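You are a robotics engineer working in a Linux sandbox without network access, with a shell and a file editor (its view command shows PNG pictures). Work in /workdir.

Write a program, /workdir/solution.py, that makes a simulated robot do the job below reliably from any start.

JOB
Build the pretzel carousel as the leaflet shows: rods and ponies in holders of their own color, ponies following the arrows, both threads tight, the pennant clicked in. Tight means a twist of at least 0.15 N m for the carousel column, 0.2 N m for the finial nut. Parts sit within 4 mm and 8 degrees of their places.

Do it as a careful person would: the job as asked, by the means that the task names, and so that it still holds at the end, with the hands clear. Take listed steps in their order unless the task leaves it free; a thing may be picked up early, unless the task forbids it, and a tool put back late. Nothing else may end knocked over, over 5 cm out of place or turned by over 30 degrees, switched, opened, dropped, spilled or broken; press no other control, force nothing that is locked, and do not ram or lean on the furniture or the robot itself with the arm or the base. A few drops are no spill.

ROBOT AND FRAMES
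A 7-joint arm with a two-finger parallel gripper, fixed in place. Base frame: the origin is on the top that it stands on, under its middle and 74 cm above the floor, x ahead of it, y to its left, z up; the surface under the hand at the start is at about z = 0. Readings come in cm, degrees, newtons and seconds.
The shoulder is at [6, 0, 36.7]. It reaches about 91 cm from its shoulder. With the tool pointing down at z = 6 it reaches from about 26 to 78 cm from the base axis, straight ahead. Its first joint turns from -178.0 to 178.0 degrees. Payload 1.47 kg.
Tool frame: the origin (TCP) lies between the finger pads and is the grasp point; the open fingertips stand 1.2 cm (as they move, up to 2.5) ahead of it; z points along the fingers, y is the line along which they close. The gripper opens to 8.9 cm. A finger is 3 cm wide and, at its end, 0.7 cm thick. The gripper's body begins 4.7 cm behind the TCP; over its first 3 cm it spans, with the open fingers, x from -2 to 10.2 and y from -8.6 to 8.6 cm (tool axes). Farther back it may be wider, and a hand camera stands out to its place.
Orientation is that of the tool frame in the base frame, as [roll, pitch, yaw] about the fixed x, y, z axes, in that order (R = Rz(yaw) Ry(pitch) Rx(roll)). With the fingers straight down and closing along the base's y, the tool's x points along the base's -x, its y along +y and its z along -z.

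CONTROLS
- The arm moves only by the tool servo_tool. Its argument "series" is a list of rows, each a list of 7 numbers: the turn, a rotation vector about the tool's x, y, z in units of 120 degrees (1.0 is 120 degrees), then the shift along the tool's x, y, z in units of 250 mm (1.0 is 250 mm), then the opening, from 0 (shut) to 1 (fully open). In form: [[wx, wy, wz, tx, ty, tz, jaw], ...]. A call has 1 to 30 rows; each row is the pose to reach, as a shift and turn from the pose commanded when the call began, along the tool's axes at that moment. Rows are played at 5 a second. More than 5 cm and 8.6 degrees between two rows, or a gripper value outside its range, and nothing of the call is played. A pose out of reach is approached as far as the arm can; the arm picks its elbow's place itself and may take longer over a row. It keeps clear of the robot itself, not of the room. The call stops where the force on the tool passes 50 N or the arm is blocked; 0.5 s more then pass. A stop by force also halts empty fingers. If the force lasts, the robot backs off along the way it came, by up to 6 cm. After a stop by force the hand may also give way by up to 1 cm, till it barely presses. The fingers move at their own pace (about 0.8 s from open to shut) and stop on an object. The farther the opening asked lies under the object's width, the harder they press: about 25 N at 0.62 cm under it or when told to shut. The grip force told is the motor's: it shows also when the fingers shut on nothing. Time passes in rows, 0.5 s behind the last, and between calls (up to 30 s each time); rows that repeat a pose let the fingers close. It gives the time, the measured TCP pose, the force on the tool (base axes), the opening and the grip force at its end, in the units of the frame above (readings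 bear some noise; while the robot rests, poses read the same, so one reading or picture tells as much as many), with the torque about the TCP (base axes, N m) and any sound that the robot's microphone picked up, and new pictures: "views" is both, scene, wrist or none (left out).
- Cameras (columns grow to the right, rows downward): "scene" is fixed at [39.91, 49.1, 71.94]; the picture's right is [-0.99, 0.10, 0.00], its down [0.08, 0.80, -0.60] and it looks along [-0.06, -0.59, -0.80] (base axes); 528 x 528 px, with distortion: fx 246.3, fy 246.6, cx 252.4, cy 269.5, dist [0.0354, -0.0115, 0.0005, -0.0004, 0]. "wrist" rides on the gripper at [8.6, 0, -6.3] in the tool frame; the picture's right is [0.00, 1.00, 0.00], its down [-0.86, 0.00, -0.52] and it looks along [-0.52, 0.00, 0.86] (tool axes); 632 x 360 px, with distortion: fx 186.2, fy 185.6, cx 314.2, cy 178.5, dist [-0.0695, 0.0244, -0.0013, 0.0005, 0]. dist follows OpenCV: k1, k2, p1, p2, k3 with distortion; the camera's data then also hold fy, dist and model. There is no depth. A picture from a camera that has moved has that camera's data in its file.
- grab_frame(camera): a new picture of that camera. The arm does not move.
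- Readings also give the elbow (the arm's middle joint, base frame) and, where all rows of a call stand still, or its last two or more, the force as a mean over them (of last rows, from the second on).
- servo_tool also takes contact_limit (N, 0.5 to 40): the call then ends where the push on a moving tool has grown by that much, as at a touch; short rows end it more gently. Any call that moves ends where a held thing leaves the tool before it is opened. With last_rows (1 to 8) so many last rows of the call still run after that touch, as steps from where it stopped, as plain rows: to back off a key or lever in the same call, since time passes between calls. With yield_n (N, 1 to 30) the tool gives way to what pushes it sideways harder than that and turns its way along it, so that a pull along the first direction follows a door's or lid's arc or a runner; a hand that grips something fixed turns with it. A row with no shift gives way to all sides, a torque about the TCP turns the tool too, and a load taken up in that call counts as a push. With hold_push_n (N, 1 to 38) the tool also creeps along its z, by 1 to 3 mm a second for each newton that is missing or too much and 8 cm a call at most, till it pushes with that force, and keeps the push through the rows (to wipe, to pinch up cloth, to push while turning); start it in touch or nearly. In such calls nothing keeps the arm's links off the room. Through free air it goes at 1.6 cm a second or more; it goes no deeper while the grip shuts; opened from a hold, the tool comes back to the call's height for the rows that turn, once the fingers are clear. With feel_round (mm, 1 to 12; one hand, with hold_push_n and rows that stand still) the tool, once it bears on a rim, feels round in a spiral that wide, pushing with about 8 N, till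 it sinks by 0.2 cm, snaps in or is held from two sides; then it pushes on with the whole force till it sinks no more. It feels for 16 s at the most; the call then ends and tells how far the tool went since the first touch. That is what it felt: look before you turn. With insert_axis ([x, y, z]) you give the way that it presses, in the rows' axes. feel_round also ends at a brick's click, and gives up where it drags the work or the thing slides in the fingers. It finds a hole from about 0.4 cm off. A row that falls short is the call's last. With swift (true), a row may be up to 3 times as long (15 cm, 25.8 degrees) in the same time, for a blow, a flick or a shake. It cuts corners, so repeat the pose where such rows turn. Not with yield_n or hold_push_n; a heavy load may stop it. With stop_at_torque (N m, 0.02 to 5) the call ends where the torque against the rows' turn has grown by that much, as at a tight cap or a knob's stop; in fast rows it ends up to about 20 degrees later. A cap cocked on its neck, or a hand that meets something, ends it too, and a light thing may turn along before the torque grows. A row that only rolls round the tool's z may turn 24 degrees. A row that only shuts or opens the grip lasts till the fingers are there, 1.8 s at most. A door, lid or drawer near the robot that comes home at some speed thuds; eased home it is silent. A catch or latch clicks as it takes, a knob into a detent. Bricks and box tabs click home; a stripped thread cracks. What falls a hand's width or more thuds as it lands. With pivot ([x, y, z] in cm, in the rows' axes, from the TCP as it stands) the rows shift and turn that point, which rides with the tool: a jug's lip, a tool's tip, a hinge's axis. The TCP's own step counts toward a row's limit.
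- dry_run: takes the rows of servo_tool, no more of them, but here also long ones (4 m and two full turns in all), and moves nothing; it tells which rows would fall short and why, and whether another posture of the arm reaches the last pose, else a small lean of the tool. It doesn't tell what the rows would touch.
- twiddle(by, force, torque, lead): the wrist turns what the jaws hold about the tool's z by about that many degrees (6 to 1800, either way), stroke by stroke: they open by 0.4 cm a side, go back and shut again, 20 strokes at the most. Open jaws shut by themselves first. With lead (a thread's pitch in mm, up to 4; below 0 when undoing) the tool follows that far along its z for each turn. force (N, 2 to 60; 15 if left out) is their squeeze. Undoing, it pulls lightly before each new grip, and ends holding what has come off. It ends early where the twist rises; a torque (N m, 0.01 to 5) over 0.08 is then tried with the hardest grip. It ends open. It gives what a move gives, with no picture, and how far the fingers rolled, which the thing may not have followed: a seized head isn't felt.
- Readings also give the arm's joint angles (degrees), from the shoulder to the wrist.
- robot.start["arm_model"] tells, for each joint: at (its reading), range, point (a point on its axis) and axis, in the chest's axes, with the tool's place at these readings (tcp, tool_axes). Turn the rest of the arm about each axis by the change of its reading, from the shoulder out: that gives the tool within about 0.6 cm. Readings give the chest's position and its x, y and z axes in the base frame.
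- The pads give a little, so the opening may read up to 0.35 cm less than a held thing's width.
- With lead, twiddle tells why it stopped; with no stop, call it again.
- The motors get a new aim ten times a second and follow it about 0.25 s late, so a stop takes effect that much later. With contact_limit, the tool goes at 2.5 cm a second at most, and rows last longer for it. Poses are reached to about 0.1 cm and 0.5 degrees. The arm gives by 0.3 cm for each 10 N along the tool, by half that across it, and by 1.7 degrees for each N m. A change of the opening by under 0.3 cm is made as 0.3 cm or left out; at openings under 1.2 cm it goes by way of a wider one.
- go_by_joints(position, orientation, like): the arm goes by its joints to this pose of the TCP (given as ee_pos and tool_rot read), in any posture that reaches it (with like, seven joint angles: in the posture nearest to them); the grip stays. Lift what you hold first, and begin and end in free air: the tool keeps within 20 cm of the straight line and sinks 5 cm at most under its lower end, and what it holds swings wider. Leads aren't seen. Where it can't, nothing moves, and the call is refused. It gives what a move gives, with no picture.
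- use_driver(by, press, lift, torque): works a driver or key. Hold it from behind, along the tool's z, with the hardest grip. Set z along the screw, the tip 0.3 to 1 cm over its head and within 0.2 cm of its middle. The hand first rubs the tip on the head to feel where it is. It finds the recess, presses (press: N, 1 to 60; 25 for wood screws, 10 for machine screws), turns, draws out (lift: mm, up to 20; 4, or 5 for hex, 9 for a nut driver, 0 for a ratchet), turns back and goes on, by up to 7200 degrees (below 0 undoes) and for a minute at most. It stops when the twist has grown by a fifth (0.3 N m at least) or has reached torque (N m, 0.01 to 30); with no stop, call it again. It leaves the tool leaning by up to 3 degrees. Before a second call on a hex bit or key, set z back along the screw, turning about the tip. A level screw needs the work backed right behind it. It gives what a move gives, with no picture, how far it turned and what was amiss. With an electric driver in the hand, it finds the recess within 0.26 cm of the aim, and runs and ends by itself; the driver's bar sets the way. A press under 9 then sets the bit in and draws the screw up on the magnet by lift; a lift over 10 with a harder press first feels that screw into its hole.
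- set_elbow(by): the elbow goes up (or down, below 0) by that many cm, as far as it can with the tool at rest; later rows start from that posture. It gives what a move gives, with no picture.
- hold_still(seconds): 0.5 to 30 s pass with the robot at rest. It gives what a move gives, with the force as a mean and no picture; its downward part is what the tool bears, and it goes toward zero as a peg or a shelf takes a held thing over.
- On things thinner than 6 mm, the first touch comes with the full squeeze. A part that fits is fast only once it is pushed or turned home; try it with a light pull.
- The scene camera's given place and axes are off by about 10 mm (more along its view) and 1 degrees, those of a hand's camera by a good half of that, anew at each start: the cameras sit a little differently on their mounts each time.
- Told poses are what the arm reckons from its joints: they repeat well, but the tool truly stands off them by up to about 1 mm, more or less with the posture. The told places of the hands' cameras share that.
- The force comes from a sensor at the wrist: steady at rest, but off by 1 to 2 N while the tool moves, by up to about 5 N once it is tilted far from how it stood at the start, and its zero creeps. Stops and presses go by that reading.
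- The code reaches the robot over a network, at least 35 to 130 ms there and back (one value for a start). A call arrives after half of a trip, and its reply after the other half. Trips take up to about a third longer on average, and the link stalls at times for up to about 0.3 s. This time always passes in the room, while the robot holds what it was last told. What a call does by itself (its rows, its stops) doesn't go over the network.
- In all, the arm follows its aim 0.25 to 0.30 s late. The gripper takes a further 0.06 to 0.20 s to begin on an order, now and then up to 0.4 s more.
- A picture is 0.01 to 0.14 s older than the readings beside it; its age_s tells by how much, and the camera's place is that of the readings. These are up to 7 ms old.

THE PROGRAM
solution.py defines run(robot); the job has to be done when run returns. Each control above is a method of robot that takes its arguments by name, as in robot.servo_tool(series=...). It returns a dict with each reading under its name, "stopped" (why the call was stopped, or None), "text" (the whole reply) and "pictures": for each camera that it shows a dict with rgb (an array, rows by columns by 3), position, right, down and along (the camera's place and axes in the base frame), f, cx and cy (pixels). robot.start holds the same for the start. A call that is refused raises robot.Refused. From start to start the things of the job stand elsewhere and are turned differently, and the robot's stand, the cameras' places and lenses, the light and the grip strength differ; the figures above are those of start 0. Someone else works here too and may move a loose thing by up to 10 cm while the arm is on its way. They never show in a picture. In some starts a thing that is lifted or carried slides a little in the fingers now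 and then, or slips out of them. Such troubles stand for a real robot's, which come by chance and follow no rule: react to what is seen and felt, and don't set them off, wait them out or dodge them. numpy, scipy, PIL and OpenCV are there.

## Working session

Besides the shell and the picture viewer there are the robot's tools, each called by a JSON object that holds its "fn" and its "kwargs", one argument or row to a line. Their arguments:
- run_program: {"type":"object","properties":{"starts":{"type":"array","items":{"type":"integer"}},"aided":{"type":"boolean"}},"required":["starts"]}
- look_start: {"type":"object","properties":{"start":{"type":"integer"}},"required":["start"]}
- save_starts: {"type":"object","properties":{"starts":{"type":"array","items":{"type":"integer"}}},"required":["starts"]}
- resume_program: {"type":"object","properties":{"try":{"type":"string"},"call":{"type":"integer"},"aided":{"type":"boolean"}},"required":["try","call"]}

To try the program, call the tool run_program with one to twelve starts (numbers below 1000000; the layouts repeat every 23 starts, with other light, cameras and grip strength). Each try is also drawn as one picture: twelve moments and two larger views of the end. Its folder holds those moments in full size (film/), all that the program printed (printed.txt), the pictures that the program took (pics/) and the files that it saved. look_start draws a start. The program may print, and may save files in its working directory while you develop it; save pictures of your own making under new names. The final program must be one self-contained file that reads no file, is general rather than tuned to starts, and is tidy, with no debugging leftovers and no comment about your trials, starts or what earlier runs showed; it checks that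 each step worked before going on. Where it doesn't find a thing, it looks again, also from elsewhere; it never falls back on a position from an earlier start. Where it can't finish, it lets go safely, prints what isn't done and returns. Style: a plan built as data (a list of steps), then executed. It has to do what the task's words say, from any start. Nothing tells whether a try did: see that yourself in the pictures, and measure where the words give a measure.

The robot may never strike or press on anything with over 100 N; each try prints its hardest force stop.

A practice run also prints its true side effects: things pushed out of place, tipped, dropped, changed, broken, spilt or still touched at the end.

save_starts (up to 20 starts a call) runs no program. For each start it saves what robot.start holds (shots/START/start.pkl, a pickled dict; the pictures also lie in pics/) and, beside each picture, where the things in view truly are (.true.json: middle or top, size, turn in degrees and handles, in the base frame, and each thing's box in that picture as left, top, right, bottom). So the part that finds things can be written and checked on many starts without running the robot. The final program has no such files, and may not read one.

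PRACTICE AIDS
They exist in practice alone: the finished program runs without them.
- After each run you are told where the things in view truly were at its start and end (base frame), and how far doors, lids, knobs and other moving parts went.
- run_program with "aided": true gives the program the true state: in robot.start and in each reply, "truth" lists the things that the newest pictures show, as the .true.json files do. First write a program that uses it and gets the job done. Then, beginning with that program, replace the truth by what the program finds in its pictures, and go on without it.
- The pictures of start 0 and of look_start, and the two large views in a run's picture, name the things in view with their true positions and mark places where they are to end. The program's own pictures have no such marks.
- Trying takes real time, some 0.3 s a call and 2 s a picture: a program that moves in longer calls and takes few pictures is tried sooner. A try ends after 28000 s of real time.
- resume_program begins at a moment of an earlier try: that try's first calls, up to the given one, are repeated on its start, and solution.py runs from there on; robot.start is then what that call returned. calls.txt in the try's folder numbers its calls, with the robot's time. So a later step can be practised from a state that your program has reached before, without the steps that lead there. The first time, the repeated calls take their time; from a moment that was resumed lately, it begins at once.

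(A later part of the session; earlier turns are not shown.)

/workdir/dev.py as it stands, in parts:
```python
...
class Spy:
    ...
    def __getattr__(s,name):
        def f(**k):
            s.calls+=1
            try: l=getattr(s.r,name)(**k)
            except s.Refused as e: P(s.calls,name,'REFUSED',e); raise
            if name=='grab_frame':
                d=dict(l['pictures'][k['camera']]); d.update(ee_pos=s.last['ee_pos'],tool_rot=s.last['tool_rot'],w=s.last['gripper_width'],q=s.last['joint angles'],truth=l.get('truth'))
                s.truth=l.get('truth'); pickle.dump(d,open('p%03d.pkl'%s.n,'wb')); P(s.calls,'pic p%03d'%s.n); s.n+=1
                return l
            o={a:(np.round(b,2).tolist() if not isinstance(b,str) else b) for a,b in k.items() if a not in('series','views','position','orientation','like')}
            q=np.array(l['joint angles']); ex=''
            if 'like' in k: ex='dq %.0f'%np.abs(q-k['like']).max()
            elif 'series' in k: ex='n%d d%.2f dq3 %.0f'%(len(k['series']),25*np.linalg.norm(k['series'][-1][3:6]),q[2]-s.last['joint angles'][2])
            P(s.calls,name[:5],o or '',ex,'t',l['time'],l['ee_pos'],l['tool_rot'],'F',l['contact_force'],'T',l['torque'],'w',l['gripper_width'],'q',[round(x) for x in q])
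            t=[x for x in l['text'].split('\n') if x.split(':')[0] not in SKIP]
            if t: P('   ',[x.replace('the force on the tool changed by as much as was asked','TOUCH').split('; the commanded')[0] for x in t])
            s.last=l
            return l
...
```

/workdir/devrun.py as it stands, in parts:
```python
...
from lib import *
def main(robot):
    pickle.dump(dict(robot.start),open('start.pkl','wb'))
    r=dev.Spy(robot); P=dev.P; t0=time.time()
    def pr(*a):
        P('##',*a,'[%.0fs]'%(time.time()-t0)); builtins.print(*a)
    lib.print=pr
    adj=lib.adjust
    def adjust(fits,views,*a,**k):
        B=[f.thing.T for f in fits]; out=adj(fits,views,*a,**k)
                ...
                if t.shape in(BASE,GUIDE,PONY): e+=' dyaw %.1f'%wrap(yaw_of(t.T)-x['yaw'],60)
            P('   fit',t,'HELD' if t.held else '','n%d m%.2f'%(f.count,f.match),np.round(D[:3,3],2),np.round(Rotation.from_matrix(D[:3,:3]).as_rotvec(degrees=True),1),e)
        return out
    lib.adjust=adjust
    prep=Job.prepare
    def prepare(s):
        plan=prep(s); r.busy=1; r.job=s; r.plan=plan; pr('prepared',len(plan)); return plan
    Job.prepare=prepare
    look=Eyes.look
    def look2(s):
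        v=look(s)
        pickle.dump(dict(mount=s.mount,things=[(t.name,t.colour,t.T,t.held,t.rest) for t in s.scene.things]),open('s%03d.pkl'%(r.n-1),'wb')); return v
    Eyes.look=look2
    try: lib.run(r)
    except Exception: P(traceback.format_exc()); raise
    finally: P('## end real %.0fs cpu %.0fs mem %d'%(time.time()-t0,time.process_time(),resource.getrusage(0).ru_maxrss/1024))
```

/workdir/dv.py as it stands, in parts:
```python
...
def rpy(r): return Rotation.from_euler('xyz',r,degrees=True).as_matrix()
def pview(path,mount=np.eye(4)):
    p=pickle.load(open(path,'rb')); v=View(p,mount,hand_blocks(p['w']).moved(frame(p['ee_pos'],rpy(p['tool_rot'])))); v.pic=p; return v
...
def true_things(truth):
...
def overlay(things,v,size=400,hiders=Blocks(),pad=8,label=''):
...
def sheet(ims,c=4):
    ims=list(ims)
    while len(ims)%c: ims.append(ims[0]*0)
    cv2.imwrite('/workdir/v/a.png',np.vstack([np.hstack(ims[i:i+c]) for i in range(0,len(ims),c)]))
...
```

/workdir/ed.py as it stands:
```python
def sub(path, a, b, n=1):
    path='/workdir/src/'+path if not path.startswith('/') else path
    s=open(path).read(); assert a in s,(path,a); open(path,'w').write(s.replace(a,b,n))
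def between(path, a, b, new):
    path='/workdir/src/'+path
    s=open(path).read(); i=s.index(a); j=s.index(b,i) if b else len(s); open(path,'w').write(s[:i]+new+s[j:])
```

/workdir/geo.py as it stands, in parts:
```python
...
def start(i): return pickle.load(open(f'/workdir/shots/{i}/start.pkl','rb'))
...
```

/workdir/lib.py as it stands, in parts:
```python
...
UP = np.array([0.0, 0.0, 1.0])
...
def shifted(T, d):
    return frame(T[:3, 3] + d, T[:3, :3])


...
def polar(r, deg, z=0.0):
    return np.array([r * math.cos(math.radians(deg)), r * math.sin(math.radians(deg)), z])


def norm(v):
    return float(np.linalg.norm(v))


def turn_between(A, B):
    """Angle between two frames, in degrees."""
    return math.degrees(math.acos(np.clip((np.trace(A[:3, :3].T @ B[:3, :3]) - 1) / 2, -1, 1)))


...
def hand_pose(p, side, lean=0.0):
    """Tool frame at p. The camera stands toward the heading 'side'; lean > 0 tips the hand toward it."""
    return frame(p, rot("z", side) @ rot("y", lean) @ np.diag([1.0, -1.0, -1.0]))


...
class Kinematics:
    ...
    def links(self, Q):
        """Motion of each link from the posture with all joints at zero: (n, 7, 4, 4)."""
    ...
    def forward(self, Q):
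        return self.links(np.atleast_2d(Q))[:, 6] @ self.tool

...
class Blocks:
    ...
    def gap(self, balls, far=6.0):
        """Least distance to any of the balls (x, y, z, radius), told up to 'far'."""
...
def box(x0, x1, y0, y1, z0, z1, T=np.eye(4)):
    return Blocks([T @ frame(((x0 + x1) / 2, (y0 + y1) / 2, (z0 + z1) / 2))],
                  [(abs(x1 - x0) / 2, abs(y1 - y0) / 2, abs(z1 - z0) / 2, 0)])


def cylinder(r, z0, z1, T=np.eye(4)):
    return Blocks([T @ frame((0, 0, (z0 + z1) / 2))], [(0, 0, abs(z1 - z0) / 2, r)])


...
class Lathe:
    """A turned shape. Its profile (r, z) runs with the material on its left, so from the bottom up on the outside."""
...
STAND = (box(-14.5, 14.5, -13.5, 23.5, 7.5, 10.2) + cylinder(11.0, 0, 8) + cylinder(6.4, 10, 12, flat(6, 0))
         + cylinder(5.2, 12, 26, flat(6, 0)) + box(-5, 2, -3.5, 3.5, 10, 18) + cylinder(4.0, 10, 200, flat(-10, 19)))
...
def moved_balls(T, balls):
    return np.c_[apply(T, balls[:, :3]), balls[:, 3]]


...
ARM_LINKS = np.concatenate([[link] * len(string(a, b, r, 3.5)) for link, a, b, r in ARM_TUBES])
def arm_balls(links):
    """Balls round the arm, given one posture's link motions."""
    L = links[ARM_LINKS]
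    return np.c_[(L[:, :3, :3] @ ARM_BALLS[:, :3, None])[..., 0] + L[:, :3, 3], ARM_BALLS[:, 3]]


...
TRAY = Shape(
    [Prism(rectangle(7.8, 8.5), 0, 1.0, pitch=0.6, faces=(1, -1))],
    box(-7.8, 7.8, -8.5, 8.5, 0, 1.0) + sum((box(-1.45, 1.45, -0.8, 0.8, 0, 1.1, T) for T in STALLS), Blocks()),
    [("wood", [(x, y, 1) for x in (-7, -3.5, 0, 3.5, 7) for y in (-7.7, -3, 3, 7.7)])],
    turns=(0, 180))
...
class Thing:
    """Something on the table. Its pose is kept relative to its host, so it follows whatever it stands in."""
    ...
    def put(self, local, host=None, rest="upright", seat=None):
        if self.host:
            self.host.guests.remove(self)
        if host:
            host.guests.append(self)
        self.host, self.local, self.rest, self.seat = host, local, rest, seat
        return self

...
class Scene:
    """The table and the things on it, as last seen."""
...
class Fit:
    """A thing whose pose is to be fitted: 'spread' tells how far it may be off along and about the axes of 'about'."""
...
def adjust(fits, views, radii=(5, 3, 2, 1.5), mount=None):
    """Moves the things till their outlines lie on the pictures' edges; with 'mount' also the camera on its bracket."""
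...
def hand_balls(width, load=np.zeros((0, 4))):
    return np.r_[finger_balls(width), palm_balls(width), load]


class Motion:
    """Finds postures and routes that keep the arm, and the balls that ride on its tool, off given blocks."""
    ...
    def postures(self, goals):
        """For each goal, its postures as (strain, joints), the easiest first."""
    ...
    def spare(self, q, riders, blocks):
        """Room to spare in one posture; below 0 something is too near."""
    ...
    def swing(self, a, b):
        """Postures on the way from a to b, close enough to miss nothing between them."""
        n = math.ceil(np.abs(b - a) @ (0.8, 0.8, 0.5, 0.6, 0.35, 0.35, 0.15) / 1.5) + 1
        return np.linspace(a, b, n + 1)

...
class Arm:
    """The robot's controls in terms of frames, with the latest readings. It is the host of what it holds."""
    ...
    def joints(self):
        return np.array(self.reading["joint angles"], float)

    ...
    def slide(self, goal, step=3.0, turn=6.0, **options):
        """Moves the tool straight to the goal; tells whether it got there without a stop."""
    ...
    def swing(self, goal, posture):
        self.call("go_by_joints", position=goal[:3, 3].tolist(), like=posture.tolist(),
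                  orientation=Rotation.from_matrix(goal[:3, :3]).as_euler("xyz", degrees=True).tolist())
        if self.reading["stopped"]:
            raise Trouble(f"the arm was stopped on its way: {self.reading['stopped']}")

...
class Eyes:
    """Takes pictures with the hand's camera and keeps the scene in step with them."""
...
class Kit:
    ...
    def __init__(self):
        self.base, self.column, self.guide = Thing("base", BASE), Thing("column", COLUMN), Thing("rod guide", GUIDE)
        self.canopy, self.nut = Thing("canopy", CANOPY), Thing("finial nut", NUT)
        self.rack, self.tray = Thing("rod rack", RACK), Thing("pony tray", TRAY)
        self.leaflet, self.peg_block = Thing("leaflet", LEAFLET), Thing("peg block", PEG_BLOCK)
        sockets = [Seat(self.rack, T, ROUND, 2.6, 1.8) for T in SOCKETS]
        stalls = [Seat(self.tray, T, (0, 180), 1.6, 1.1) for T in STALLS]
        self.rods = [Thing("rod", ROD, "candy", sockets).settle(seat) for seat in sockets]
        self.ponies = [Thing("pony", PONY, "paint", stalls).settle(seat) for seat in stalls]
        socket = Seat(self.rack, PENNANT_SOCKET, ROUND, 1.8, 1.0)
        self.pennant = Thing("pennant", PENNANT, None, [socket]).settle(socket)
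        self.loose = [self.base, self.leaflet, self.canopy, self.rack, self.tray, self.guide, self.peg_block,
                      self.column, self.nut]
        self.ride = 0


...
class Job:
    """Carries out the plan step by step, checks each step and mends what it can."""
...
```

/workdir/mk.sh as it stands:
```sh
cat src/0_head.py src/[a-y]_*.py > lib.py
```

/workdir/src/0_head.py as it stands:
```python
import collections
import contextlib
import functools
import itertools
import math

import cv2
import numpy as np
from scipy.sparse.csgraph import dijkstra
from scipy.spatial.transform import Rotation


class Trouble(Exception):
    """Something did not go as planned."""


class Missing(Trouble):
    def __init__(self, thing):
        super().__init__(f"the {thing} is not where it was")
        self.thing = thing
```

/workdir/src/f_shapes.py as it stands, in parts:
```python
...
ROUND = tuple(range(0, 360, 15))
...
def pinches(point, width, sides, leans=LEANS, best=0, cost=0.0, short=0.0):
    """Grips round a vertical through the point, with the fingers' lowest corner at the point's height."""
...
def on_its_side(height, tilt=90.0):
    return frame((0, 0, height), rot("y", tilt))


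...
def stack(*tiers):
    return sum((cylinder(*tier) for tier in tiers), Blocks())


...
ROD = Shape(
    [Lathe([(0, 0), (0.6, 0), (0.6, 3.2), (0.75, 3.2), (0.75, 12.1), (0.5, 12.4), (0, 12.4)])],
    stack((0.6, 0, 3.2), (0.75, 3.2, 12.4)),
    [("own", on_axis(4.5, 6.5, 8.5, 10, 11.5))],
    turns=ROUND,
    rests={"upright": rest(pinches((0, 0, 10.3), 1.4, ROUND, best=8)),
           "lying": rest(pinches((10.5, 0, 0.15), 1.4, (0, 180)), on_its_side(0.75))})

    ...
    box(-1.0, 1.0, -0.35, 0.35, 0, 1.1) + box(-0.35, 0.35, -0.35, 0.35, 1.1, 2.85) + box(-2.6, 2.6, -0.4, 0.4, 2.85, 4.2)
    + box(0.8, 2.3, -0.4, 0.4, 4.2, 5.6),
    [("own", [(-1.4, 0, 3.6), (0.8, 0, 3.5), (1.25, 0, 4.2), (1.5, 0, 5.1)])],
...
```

```bash
cd /workdir && python - <<'E'
from ed import *
sub('/workdir/dev.py',"except s.Refused as e: P(s.calls,name,'REFUSED',e); raise","except s.Refused as e: s.calls-=1; P(s.calls,name,'REFUSED',e,{a:np.round(b,1).tolist() for a,b in k.items() if a in('position','orientation','like')}); raise")
s=open('devrun.py').read()
s=s.replace('def main(robot):','''SH={k:v for k,v in vars(lib).items() if isinstance(v,Shape)}
class Pk(pickle.Pickler):
    def persistent_id(s,o):
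        if isinstance(o,Shape): return [k for k,v in SH.items() if v is o][0]
        if isinstance(o,dev.Spy): return 'robot'
def save(o,path): Pk(open(path,'wb')).dump(o)
def load(path,robot=None):
    class Up(pickle.Unpickler):
        def persistent_load(s,k): return robot if k=='robot' else SH[k]
    return Up(open(path,'rb')).load()
def main(robot,resume=None):''')
s=s.replace('''        plan=prep(s); r.busy=1;''','''        if resume:
            j,plan,k=load(resume,r); s.__dict__.update(j.__dict__); s.arm.reading=robot.start; r.calls=int(resume.split('job')[-1].split('.')[0]); plan=plan[k:]
        else: plan=prep(s)
        r.busy=1;''')
s=s.replace('''    look=Eyes.look
''','''    co=Job.carry_out
    def carry_out(s,step):
        save((s,r.plan,[x is step for x in r.plan].index(True)),'job%04d.pkl'%r.calls); return co(s,step)
    Job.carry_out=carry_out
    if resume: Job.__init__=lambda s,robot:None
    look=Eyes.look
''')
s=s.replace("pickle.dump(dict(mount=s.mount,things=[(t.name,t.colour,t.T,t.held,t.rest) for t in s.scene.things]),open('s%03d.pkl'%(r.n-1),'wb')); return v","""rd=s.arm.reading; s.arm.reading={k:x for k,x in rd.items() if k not in('pictures','truth')}
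        save(s,'s%03d.pkl'%(r.n-1)); s.arm.reading=rd; return v""")
open('devrun.py','w').write(s)
E
cat > solution.py <<'E'
import sys; sys.path.insert(0,'/workdir')
from lib import *
import dev, pickle
def run(robot):
    r=dev.Spy(robot); a=Arm(r); M=Motion(pickle.load(open('/workdir/runs/026_start0/start.pkl','rb'))); rng=np.random.default_rng(0)
    a.asked_width=0
    a.slide(shifted(a.T,20*UP)); out=[]
    for k in range(70):
        while True:
            T=hand_pose(polar(rng.uniform(28,55),rng.uniform(-10,70),rng.uniform(42,55)),rng.uniform(0,360),rng.uniform(-75,45))
            P=M.postures([T])[0]
            if not P: continue
            q=P[rng.integers(len(P))][1]; room=STAND+box(-200,200,-200,200,-10,22)+box(-200,200,55,200,0,200)
            if all(M.spare(x,hand_balls(2.0),room)>0 for x in M.swing(a.joints,q)): break
        q0=a.joints; S=M.kin.forward(np.linspace(q0,q,30))[:,:3,3]; d=(S[-1]-S[0])/norm(S[-1]-S[0])
        astray=np.linalg.norm(S-np.linspace(S[0],S[-1],30),axis=1).max(); sink=min(S[0,2],S[-1,2])-S[:,2].min()
        try: a.swing(T,q); ok=1
        except Trouble: ok=0
        out.append((ok,q0,q,a.joints,astray,sink)); dev.P('##',ok,'astray %.1f sink %.1f'%(astray,sink),q0.round(),q.round(),'dq %.0f'%np.abs(a.joints-q).max())
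    pickle.dump(out,open('gbj.pkl','wb'))
E
```

```text
(no output)
```

{"fn": "resume_program", "kwargs": {
  "try": "026_start0",
  "call": 63,
  "aided": true
}}

```text
start 0: the program ran to its end; ended at 345 s after 71 calls; force stops 0; side effects: cr column is still touched; picture: runs/027_start0/film.png
truly, at the start (base frame, cm): carousel base middle [22.5, -6.1, 2.1], turned 90.0 degrees; rod guide middle [32.3, 11.3, 1.0], turned -90.0 degrees; pink pretzel rod middle [18.5, -21.2, 7.4], turned 89.0 degrees; white pretzel rod middle [29.9, -21.4, 7.4], turned 89.0 degrees; pink pretzel rod middle [22.3, -21.3, 7.4], turned 89.0 degrees; white pretzel rod middle [33.7, -21.5, 7.4], turned 89.0 degrees; pink pretzel rod middle [26.1, -21.3, 7.4], turned 89.0 degrees; white pretzel rod middle [37.5, -21.5, 7.4], turned 89.0 degrees; blue pony middle [18.1, -31.3, 4.0], turned -118.0 degrees; yellow pony middle [23.4, -34.1, 4.0], turned -118.0 degrees; purple pony middle [28.7, -36.9, 4.0], turned -118.0 degrees; blue pony middle [14.0, -38.9, 4.0], turned -118.0 degrees; yellow pony middle [19.3, -41.7, 4.0], turned -118.0 degrees; purple pony middle [24.6, -44.5, 4.0], turned -118.0 degrees; striped canopy middle [48.8, 32.1, 2.9], turned 166.0 degrees; carousel column middle [13.6, 35.5, 1.1], turned -161.0 degrees
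truly, at the end (base frame, cm): carousel base middle [-1.1, -32.6, 2.1], turned 111.0 degrees; rod guide middle [32.3, 11.3, 1.0], turned -90.0 degrees; pink pretzel rod middle [18.5, -21.2, 7.4], turned 89.0 degrees; white pretzel rod middle [29.9, -21.4, 7.4], turned 89.0 degrees; pink pretzel rod middle [22.3, -21.3, 7.4], turned 89.0 degrees; white pretzel rod middle [33.7, -21.5, 7.4], turned 89.0 degrees; pink pretzel rod middle [26.1, -21.3, 7.4], turned 89.0 degrees; white pretzel rod middle [37.5, -21.5, 7.4], turned 89.0 degrees; blue pony middle [18.1, -31.3, 4.0], turned -118.0 degrees; yellow pony middle [23.4, -34.1, 4.0], turned -118.0 degrees; purple pony middle [28.7, -36.9, 4.0], turned -118.0 degrees; blue pony middle [14.0, -38.9, 4.0], turned -118.0 degrees; yellow pony middle [19.3, -41.7, 4.0], turned -118.0 degrees; purple pony middle [24.6, -44.5, 4.0], turned -118.0 degrees; striped canopy middle [48.8, 32.1, 2.9], turned 166.0 degrees; carousel column middle [27.2, 17.9, 42.7], turned -157.0 degrees
```

```bash
cd /workdir && grep "##" runs/027_start0/log.txt | awk '{print}' | sed 's/\. / /g; s/\.\]/]/g; s/  */ /g' | grep -v "^## 1.*dq [0-4]$" | cut -c1-150; grep -c "^## 1" runs/027_start0/log.txt; grep REFUSED runs/027_start0/log.txt | cut -c1-100 | cut -d' ' -f2- | sort | uniq -c | head
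```

```text
## 1 astray 3.5 sink 0.0 [ 25 -27 0 108 0 99 -57] [ 82 -37 -30 128 -55 116 124] dq 6
## 0 astray 9.4 sink 2.1 [ 46 4 -32 98 -9 117 163] [ -54 33 60 70 29 127 -110] dq 273
## 1 astray 3.7 sink 2.2 [ 86 -27 -28 108 -26 96 -91] [ 78 50 -85 49 98 147 -119] dq 6
## 0 astray 9.1 sink 0.0 [ 78 47 -79 49 93 144 -120] [ 51 -34 0 118 8 104 42] dq 162
## 0 astray 3.5 sink 2.6 [ 78 47 -79 49 93 144 -120] [ 32 26 0 45 5 135 11] dq 131
## 1 astray 0.5 sink 0.0 [ 80 -23 3 116 -29 91 97] [114 -5 -30 107 -32 95 -59] dq 13
## 0 astray 24.0 sink 0.0 [103 -47 -28 136 3 51 -35] [ 104 10 -60 92 159 -59 -125] dq 156
## 0 astray 3.4 sink 0.0 [ 41 -20 -28 112 -15 81 48] [ 22 44 -30 43 2 160 159] dq 111
## 0 astray 28.8 sink 0.0 [ 69 11 -56 96 -42 93 108] [ -66 -18 30 104 -145 -82 109] dq 175
## 1 astray 0.6 sink 0.0 [ 15 -1 -2 86 7 107 -151] [ 69 -1 -60 91 -21 100 -63] dq 7
## 1 astray 4.3 sink 0.0 [ 8 -11 60 114 -57 87 109] [ 77 -26 -30 100 -28 111 121] dq 6
## 1 astray 8.3 sink 0.3 [-17 17 -0 71 35 119 57] [128 -22 -30 100 -26 101 -86] dq 5
## 0 astray 3.5 sink 0.4 [ -35 24 59 100 38 99 -118] [-19 11 60 82 -13 129 -5] dq 113
## 1 astray 2.3 sink 0.0 [ 8 -28 28 114 4 70 -157] [ 65 -33 -30 119 -34 104 125] dq 6
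## 1 astray 2.0 sink 0.5 [ 33 -5 -57 100 40 111 -118] [109 -19 -60 88 -14 109 17] dq 6
## 1 astray 1.4 sink 0.0 [ 68 -31 -60 102 6 110 -113] [122 -32 -60 112 -22 117 11] dq 5
## 1 astray 1.9 sink 0.0 [ 54 -11 3 110 -8 87 -55] [ 85 -5 -60 100 -10 83 91] dq 9
## 0 astray 38.3 sink 3.3 [-19 2 30 105 -18 122 160] [ 87 -2 -30 89 163 -64 -150] dq 309
## 0 astray 37.5 sink 0.4 [-16 -12 29 123 -42 63 -86] [140 -30 -30 132 124 -76 98] dq 183
## 0 astray 7.6 sink 0.0 [-16 -12 29 123 -42 63 -86] [-90 -33 85 70 53 116 73] dq 158
## 1 astray 3.1 sink 0.3 [ 70 -18 -59 96 -14 94 -138] [ 92 6 -60 92 35 114 -130] dq 12
## 1 astray 2.5 sink 0.9 [ 81 5 -48 91 34 113 -129] [ 61 2 0 86 -9 132 -13] dq 10
## 1 astray 2.5 sink 0.8 [ 71 2 -10 86 -9 132 -14] [ 102 1 -60 97 36 110 -125] dq 6
## 0 astray 3.6 sink 0.0 [ 96 1 -54 97 36 110 -126] [-17 -20 60 91 5 127 155] dq 280
## 1 astray 0.9 sink 0.0 [ 96 1 -54 97 36 110 -126] [ 72 -0 -60 94 47 117 -118] dq 6
## 0 astray 40.7 sink 0.0 [ 78 -0 -66 95 47 117 -118] [ 3 22 -30 73 -150 -83 -76] dq 200
58
      1 go_by_joints REFUSED it found no way there; nothing moved {'position': [19.3, 21.8, 50.0], 'like'
      1 go_by_joints REFUSED it found no way there; nothing moved {'position': [19.4, 29.3, 44.3], 'like'
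      1 go_by_joints REFUSED it found no way there; nothing moved {'position': [22.0, 23.5, 53.0], 'like'
      1 go_by_joints REFUSED it found no way there; nothing moved {'position': [36.1, 31.9, 51.4], 'like'
      1 go_by_joints REFUSED it found no way there; nothing moved {'position': [36.2, 16.0, 49.6], 'like'
      1 go_by_joints REFUSED it found no way there; nothing moved {'position': [38.3, -3.3, 51.4], 'like'
      1 go_by_joints REFUSED it found no way there; nothing moved {'position': [41.5, 25.0, 54.1], 'like'
      1 go_by_joints REFUSED it found no way there; nothing moved {'position': [43.4, 4.2, 48.8], 'like':
      1 go_by_joints REFUSED it found no way there; nothing moved {'position': [44.1, 32.0, 54.8], 'like'
      1 go_by_joints REFUSED it found no way there; nothing moved {'position': [44.5, 26.6, 46.5], 'like'
```

```bash
cd /workdir && cat > t_g.py <<'E'
from dv import *
out=pickle.load(open('runs/027_start0/gbj.pkl','rb')); M=Motion(pickle.load(open('runs/026_start0/start.pkl','rb')))
R=[]
for ok,q0,q,qe,astray,sink in out:
    if astray>20: continue
    Q=np.linspace(q0,q,30); f=[]
    for x in Q:
        L=M.kin.links(x[None])[0]; arm=arm_balls(L); T=L[6]@M.kin.tool; h=moved_balls(T,hand_balls(2.0))
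        def g(A,B): return (np.linalg.norm(A[:,None,:3]-B[:,:3],axis=2)-A[:,3:]-B[:,3]).min()
        f.append((g(arm[ARM_LINKS<=2],h),g(arm[ARM_LINKS==3],h),g(arm[ARM_LINKS==4],h[-8:]),STAND.gap(arm[ARM_LINKS>1],30),STAND.gap(h,30),T[2,3]))
    Ts=M.kin.forward(Q); tilt=np.degrees(np.arccos(-Ts[:,2,2]))
    R.append((ok,*np.min(f,0),astray,sink,tilt[0],tilt[-1],tilt.max(),turn_between(Ts[0],Ts[-1]),max(turn_between(t,Ts[0]) for t in Ts),norm((Ts[0]-Ts[-1])[:3,3])))
R=np.array(R); np.set_printoptions(precision=0)
print(R[R[:,0]==0]); print(np.percentile(R[R[:,0]==1],[0,5,50,95,100],axis=0))
E
python t_g.py
```

```text
[[  0.  19.  14.   7.  16.  30.  41.   9.   2.  39.  62.  62.  80. 177.  13.]
 [  0.  17.  10.   6.  11.  21.  50.   9.   0.  47.  11.  56. 165. 165.  27.]
 [  0.  17.  10.   5.  11.  30.  50.   4.   3.  47.  26.  47. 155. 155.  27.]
 [  0.   8.   3.  -1.  16.  30.  47.   3.   0.   8.  64.  64. 144. 144.   4.]
 [  0.  18.  16.   6.  19.  30.  43.   4.   0.  66.  37.  66. 131. 131.  14.]
 [  0.  24.  19.   8.   7.  30.  42.   8.   0.  44.  18.  44. 175. 175.  38.]
 [  0.  15.  12.   6.   4.  23.  48.   4.   0.  44.  31.  44.  73. 177.  13.]]
[[  1.  10.   7.   2.   3.  10.  38.   0.   0.   0.   0.   6.  14.  14.   6.]
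 [  1.  13.   8.   5.   4.  15.  40.   1.   0.   4.   4.  10.  29.  29.   7.]
 [  1.  21.  20.   8.  11.  29.  47.   3.   0.  30.  29.  43. 100. 117.  19.]
 [  1.  30.  27.   9.  16.  30.  52.   9.   4.  66.  66.  72. 175. 179.  43.]
 [  1.  32.  29.  10.  22.  30.  53.  13.   6.  74.  74.  74. 177. 180.  51.]]
```

```bash
cd /workdir && cat > solution.py <<'E'
import sys; sys.path.insert(0,'/workdir')
from lib import *
import dev, pickle
def run(robot):
    r=dev.Spy(robot); a=Arm(r); M=Motion(pickle.load(open('/workdir/runs/026_start0/start.pkl','rb')))
    a.asked_width=0
    a.slide(shifted(a.T,20*UP))
    def go(q,depth,say):
        try:
            q0=a.joints; a.swing(M.kin.forward(q)[0],q)
            if say: dev.P('##   ok',q0.round(),q.round(),'dq %.0f'%np.abs(a.joints-q).max())
            return True
        except Trouble:
            if say: dev.P('##   NO',a.joints.round(),q.round())
            return depth>0 and go((a.joints+q)/2,depth-1,say) and go(q,depth-1,say)
    home=np.array([30,-20,0,110,0,70,0.])
    for ok,q0,q,qe,astray,sink in pickle.load(open('/workdir/runs/027_start0/gbj.pkl','rb')):
        if ok or astray>20: continue
        go(home,3,0); dev.P('## case',go(q0,3,0)); go(q,3,1)
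E
```

```text
(no output)
```

{"fn": "resume_program", "kwargs": {
  "try": "026_start0",
  "call": 63,
  "aided": true
}}

```text
start 0: the program ran to its end; ended at 227 s after 42 calls; force stops 0; side effects: cr column is still touched; picture: runs/028_start0/film.png
truly, at the start (base frame, cm): carousel base middle [22.5, -6.1, 2.1], turned 90.0 degrees; rod guide middle [32.3, 11.3, 1.0], turned -90.0 degrees; pink pretzel rod middle [18.5, -21.2, 7.4], turned 89.0 degrees; white pretzel rod middle [29.9, -21.4, 7.4], turned 89.0 degrees; pink pretzel rod middle [22.3, -21.3, 7.4], turned 89.0 degrees; white pretzel rod middle [33.7, -21.5, 7.4], turned 89.0 degrees; pink pretzel rod middle [26.1, -21.3, 7.4], turned 89.0 degrees; white pretzel rod middle [37.5, -21.5, 7.4], turned 89.0 degrees; blue pony middle [18.1, -31.3, 4.0], turned -118.0 degrees; yellow pony middle [23.4, -34.1, 4.0], turned -118.0 degrees; purple pony middle [28.7, -36.9, 4.0], turned -118.0 degrees; blue pony middle [14.0, -38.9, 4.0], turned -118.0 degrees; yellow pony middle [19.3, -41.7, 4.0], turned -118.0 degrees; purple pony middle [24.6, -44.5, 4.0], turned -118.0 degrees; striped canopy middle [48.8, 32.1, 2.9], turned 166.0 degrees; carousel column middle [13.6, 35.5, 1.1], turned -161.0 degrees
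truly, at the end (base frame, cm): carousel base middle [-1.1, -32.6, 2.1], turned 111.0 degrees; rod guide middle [32.3, 11.3, 1.0], turned -90.0 degrees; pink pretzel rod middle [18.5, -21.2, 7.4], turned 89.0 degrees; white pretzel rod middle [29.9, -21.4, 7.4], turned 89.0 degrees; pink pretzel rod middle [22.3, -21.3, 7.4], turned 89.0 degrees; white pretzel rod middle [33.7, -21.5, 7.4], turned 89.0 degrees; pink pretzel rod middle [26.1, -21.3, 7.4], turned 89.0 degrees; white pretzel rod middle [37.5, -21.5, 7.4], turned 89.0 degrees; blue pony middle [18.1, -31.3, 4.0], turned -118.0 degrees; yellow pony middle [23.4, -34.1, 4.0], turned -118.0 degrees; purple pony middle [28.7, -36.9, 4.0], turned -118.0 degrees; blue pony middle [14.0, -38.9, 4.0], turned -118.0 degrees; yellow pony middle [19.3, -41.7, 4.0], turned -118.0 degrees; purple pony middle [24.6, -44.5, 4.0], turned -118.0 degrees; striped canopy middle [48.8, 32.1, 2.9], turned 166.0 degrees; carousel column middle [20.7, 20.8, 53.8], turned 64.0 degrees
```

```bash
cd /workdir && grep "##" runs/028_start0/log.txt | sed 's/\. / /g; s/\.\]/]/g; s/  */ /g' | cut -c1-150
```

```text
## case True
## NO [ 35 3 -21 98 -9 117 164] [ -54 33 60 70 29 127 -110]
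## ok [ 35 3 -21 98 -9 117 164] [ -9 18 19 84 10 122 27] dq 1
## NO [ -8 18 18 84 10 122 26] [ -54 33 60 70 29 127 -110]
## ok [ -8 18 18 84 10 122 26] [-31 25 39 77 19 124 -42] dq 1
## ok [-30 25 38 77 19 125 -42] [ -54 33 60 70 29 127 -110] dq 1
## case True
## ok [ 77 45 -73 49 87 142 -120] [ 51 -34 0 118 8 104 42] dq 2
## case True
## ok [ 76 45 -72 49 87 142 -119] [ 32 26 0 45 5 135 11] dq 1
## case True
## NO [ 38 -20 -25 112 -14 80 47] [ 22 44 -30 43 2 160 159]
## ok [ 38 -20 -25 112 -14 80 47] [ 30 12 -28 78 -6 120 103] dq 5
## NO [ 26 12 -23 78 -7 120 104] [ 22 44 -30 43 2 160 159]
## ok [ 26 12 -23 78 -7 120 104] [ 24 28 -26 60 -3 140 132] dq 2
## NO [ 24 28 -28 60 -2 140 131] [ 22 44 -30 43 2 160 159]
## ok [ 24 28 -28 60 -2 140 131] [ 23 36 -29 52 -0 150 145] dq 3
## NO [ 24 37 -32 51 0 150 144] [ 22 44 -30 43 2 160 159]
## case True
## NO [ -35 24 59 100 38 99 -118] [-19 11 60 82 -13 129 -5]
## ok [ -35 24 59 100 38 99 -118] [-27 18 60 91 13 114 -62] dq 0
## ok [-27 18 60 91 12 114 -61] [-19 11 60 82 -13 129 -5] dq 0
## case True
## NO [-15 -12 27 123 -42 63 -86] [-90 -33 85 70 53 116 73]
## ok [-15 -12 27 123 -42 63 -86] [-53 -22 56 96 6 90 -6] dq 3
## ok [-50 -21 55 97 4 89 -5] [-90 -33 85 70 53 116 73] dq 1
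## case True
## NO [ 87 0 -45 97 35 110 -125] [-17 -20 60 91 5 127 155]
## ok [ 87 0 -45 97 35 110 -125] [ 35 -10 8 94 20 119 15] dq 1
## NO [ 36 -10 7 94 20 118 15] [-17 -20 60 91 5 127 155]
## ok [ 36 -10 7 94 20 118 15] [ 9 -15 33 93 12 123 85] dq 1
## ok [ 10 -15 33 92 12 123 85] [-17 -20 60 91 5 127 155] dq 1
```

```bash
cd /workdir && cat > t_g.py <<'E'
from dv import *
for p in sorted(glob.glob('runs/026_start3/p0*.pkl'))[24:60]:
    T=pickle.load(open(p,'rb'))['truth']
    print(p[-7:-4],[(t['yaw']) for t in T if 'guide' in t['name'] or 'base' in t['name']],end=' ')
print(T[0])
ims=[]
for k,names in ((28,['rod guide']),(29,['rod']),(30,['rod']),(31,['rod']),(65,['pony']),(65,['pony tray']),(66,['pony']),(63,['base'])):
    S=pickle.load(open('runs/026_start3/s%03d.pkl'%k,'rb')); v=pview('runs/026_start3/p%03d.pkl'%k,S['mount'])
    th=true_things(v.pic['truth']); tcp=np.array(v.pic['ee_pos'])
    if names==['pony tray']: t=[Thing('t',TRAY).put([x[2] for x in S['things'] if x[0]=='pony tray'][0])]
    else: t=[min([x for x in th if x.name.split()[-1]==names[0].split()[-1]],key=lambda x:norm((x.T[:3,3]-tcp)[:2]))]
    ims.append(overlay(t,v,380,label=str(k)))
sheet(ims,4); print(S['mount'][:3,3],Rotation.from_matrix(S['mount'][:3,:3]).as_rotvec(degrees=True))
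E
python t_g.py
```

```text
024 [93.0, 88.0] 025 [93.0, 88.0] 026 [93.0, 34.0] 027 [93.0, 34.0] 028 [93.0, 38.0] 029 [93.0, 38.0] 030 [93.0, 38.0] 031 [93.0, 38.0] 032 [93.0, 38.0] 033 [93.0, 38.0] 034 [93.0, 38.0] 035 [93.0, 38.0] 036 [93.0, 38.0] 037 [93.0, 38.0] 038 [93.0, 33.0] 039 [93.0, 33.0] 040 [93.0, 33.0] 041 [93.0, 33.0] 042 [93.0, 33.0] 043 [93.0, 33.0] 044 [93.0, 33.0] 045 [93.0, 33.0] 046 [93.0, 33.0] 047 [93.0, 33.0] 048 [93.0, 34.0] 049 [93.0, 34.0] 050 [93.0, 34.0] 051 [93.0, 34.0] 052 [93.0, 34.0] 053 [93.0, 34.0] 054 [93.0, 34.0] 055 [93.0, 34.0] 056 [93.0, 34.0] 057 [93.0, 34.0] 058 [93.0, 30.0] 059 [93.0, 30.0] {'name': 'carousel base', 'centre': [18.7, -35.6, 2.1], 'size': [18.4, 18.4, 4.2], 'yaw': 93.0, 'tilt': 0, 'foot_top_z': [0.0, 4.2]}
[-0.49 -0.33 -0.23] [-0.09 -0.21 -0.14]
```

View /workdir/v/a.png

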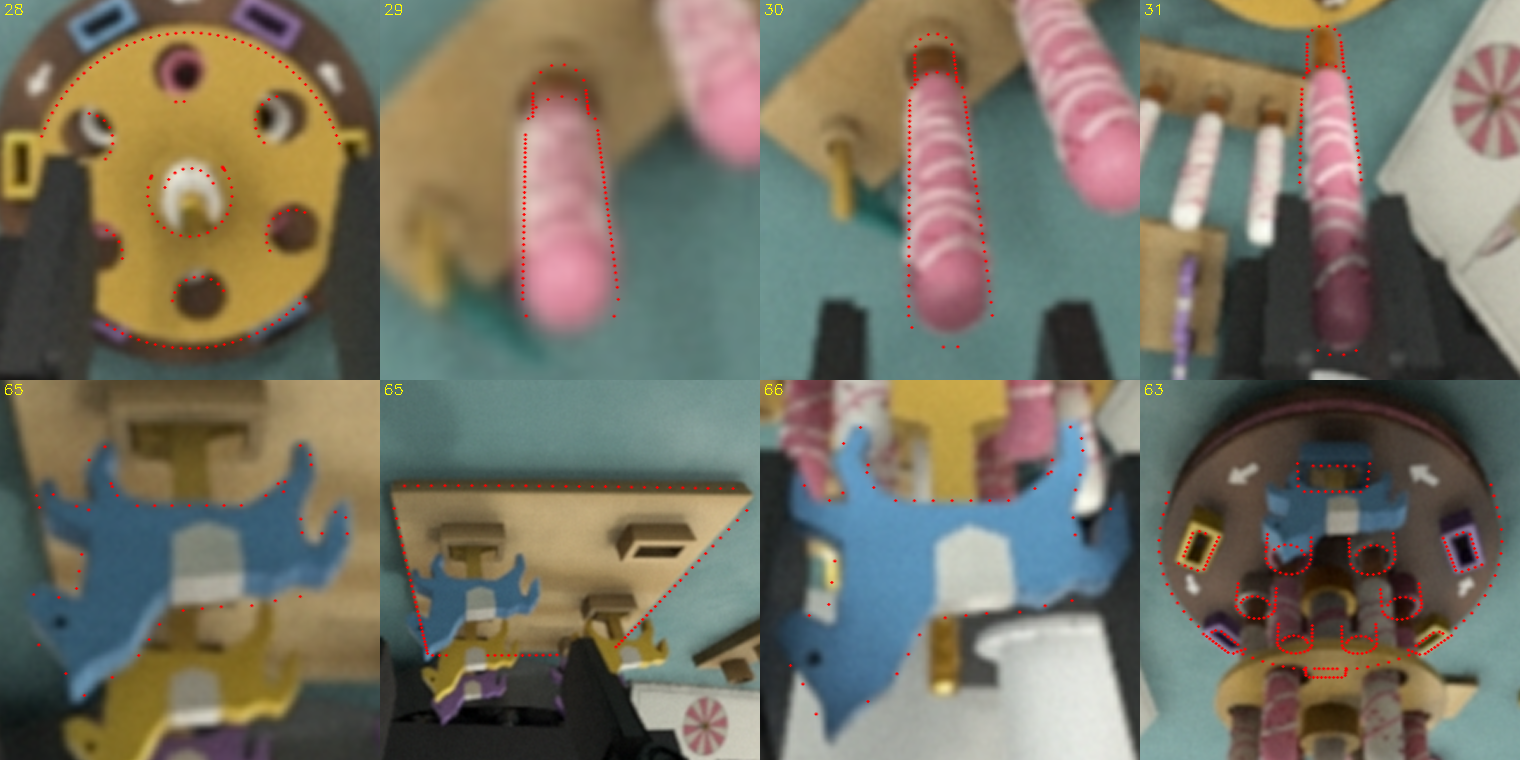

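```bash
cd /workdir && python - <<'E'
from ed import *
sub('f_shapes.py','''    [Lathe([(0, 0), (0.6, 0), (0.6, 3.2), (0.75, 3.2), (0.75, 12.1), (0.5, 12.4), (0, 12.4)])],
    stack((0.6, 0, 3.2), (0.75, 3.2, 12.4)),''','''    [Lathe([(0, 0), (0.55, 0), (0.55, 3.0), (0.68, 3.3), (0.68, 11.75)], pitch=0.5),
     Lathe([polar(0.68, a)[:2] + (0, 11.7) for a in (-15, 10, 30, 50, 70, 90)], pitch=0.15)],
    stack((0.55, 0, 3.2), (0.68, 3.2, 11.85), (0.45, 11.85, 12.25)),''')
sub('f_shapes.py',"pinches((0, 0, 10.3), 1.4, ROUND, best=8)","pinches((0, 0, 10.3), 1.35, ROUND, best=8)")
sub('f_shapes.py',"pinches((10.5, 0, 0.15), 1.4, (0, 180)), on_its_side(0.75))","pinches((10.5, 0, 0.15), 1.35, (0, 180)), on_its_side(0.68))")
sub('f_shapes.py',"+ box(0.8, 2.3, -0.4, 0.4, 4.2, 5.6),","+ box(0.8, 2.3, -0.4, 0.4, 4.2, 5.6) + cylinder(0.2, 4.2, 6.0),")
E
sh mk.sh; cat > t_g.py <<'E'
from dv import *
ims=[]; E=[]
for k in range(29,58):
    S=pickle.load(open('runs/026_start3/s%03d.pkl'%k,'rb')); v=pview('runs/026_start3/p%03d.pkl'%k,S['mount'])
    th=true_things(v.pic['truth']); tcp=np.array(v.pic['ee_pos']); 
    t=min([x for x in th if x.shape is ROD],key=lambda x:norm((x.T[:3,3]-tcp)[:2]))
    if t.T[2,3]>2: continue
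    sc=Scene(None); sc.things=th; T0=t.T.copy(); f=Fit(t,sc,(.25,.25,0,.2,.2,0)); adjust([f],[v],(6,4,2.5,1.5))
    R=rpy(v.pic['tool_rot']); print(k,f.count,'%.2f'%f.match,(t.T-T0)[:2,3],((t.T-T0)[:3,3]@R)[:2])
    ims.append(overlay([t],v,300,label=str(k)))
sheet(ims[:5],5)
E
python t_g.py
```

```text
29 71 0.68 [ 0.04 -0.13] [ 0.07 -0.11]
30 70 0.50 [-0.14 -0.07] [0.14 0.06]
34 69 0.58 [-0.17 -0.16] [-0.08  0.22]
35 68 0.50 [-0.16 -0.16] [-0.07  0.22]
39 72 0.53 [ 0.13 -0.05] [-0.05 -0.12]
40 69 0.58 [-0.07  0.02] [0.03 0.07]
44 69 0.75 [-0.15 -0.08] [-0.09  0.14]
45 67 0.55 [-0.08 -0.05] [-0.05  0.08]
49 71 0.65 [ 0.02 -0.03] [ 0.01 -0.04]
50 69 0.58 [ 0.04 -0.07] [ 0.02 -0.08]
54 71 0.82 [-0.14  0.01] [-0.05  0.13]
55 69 0.55 [-0.04  0.03] [-0.04  0.03]
```

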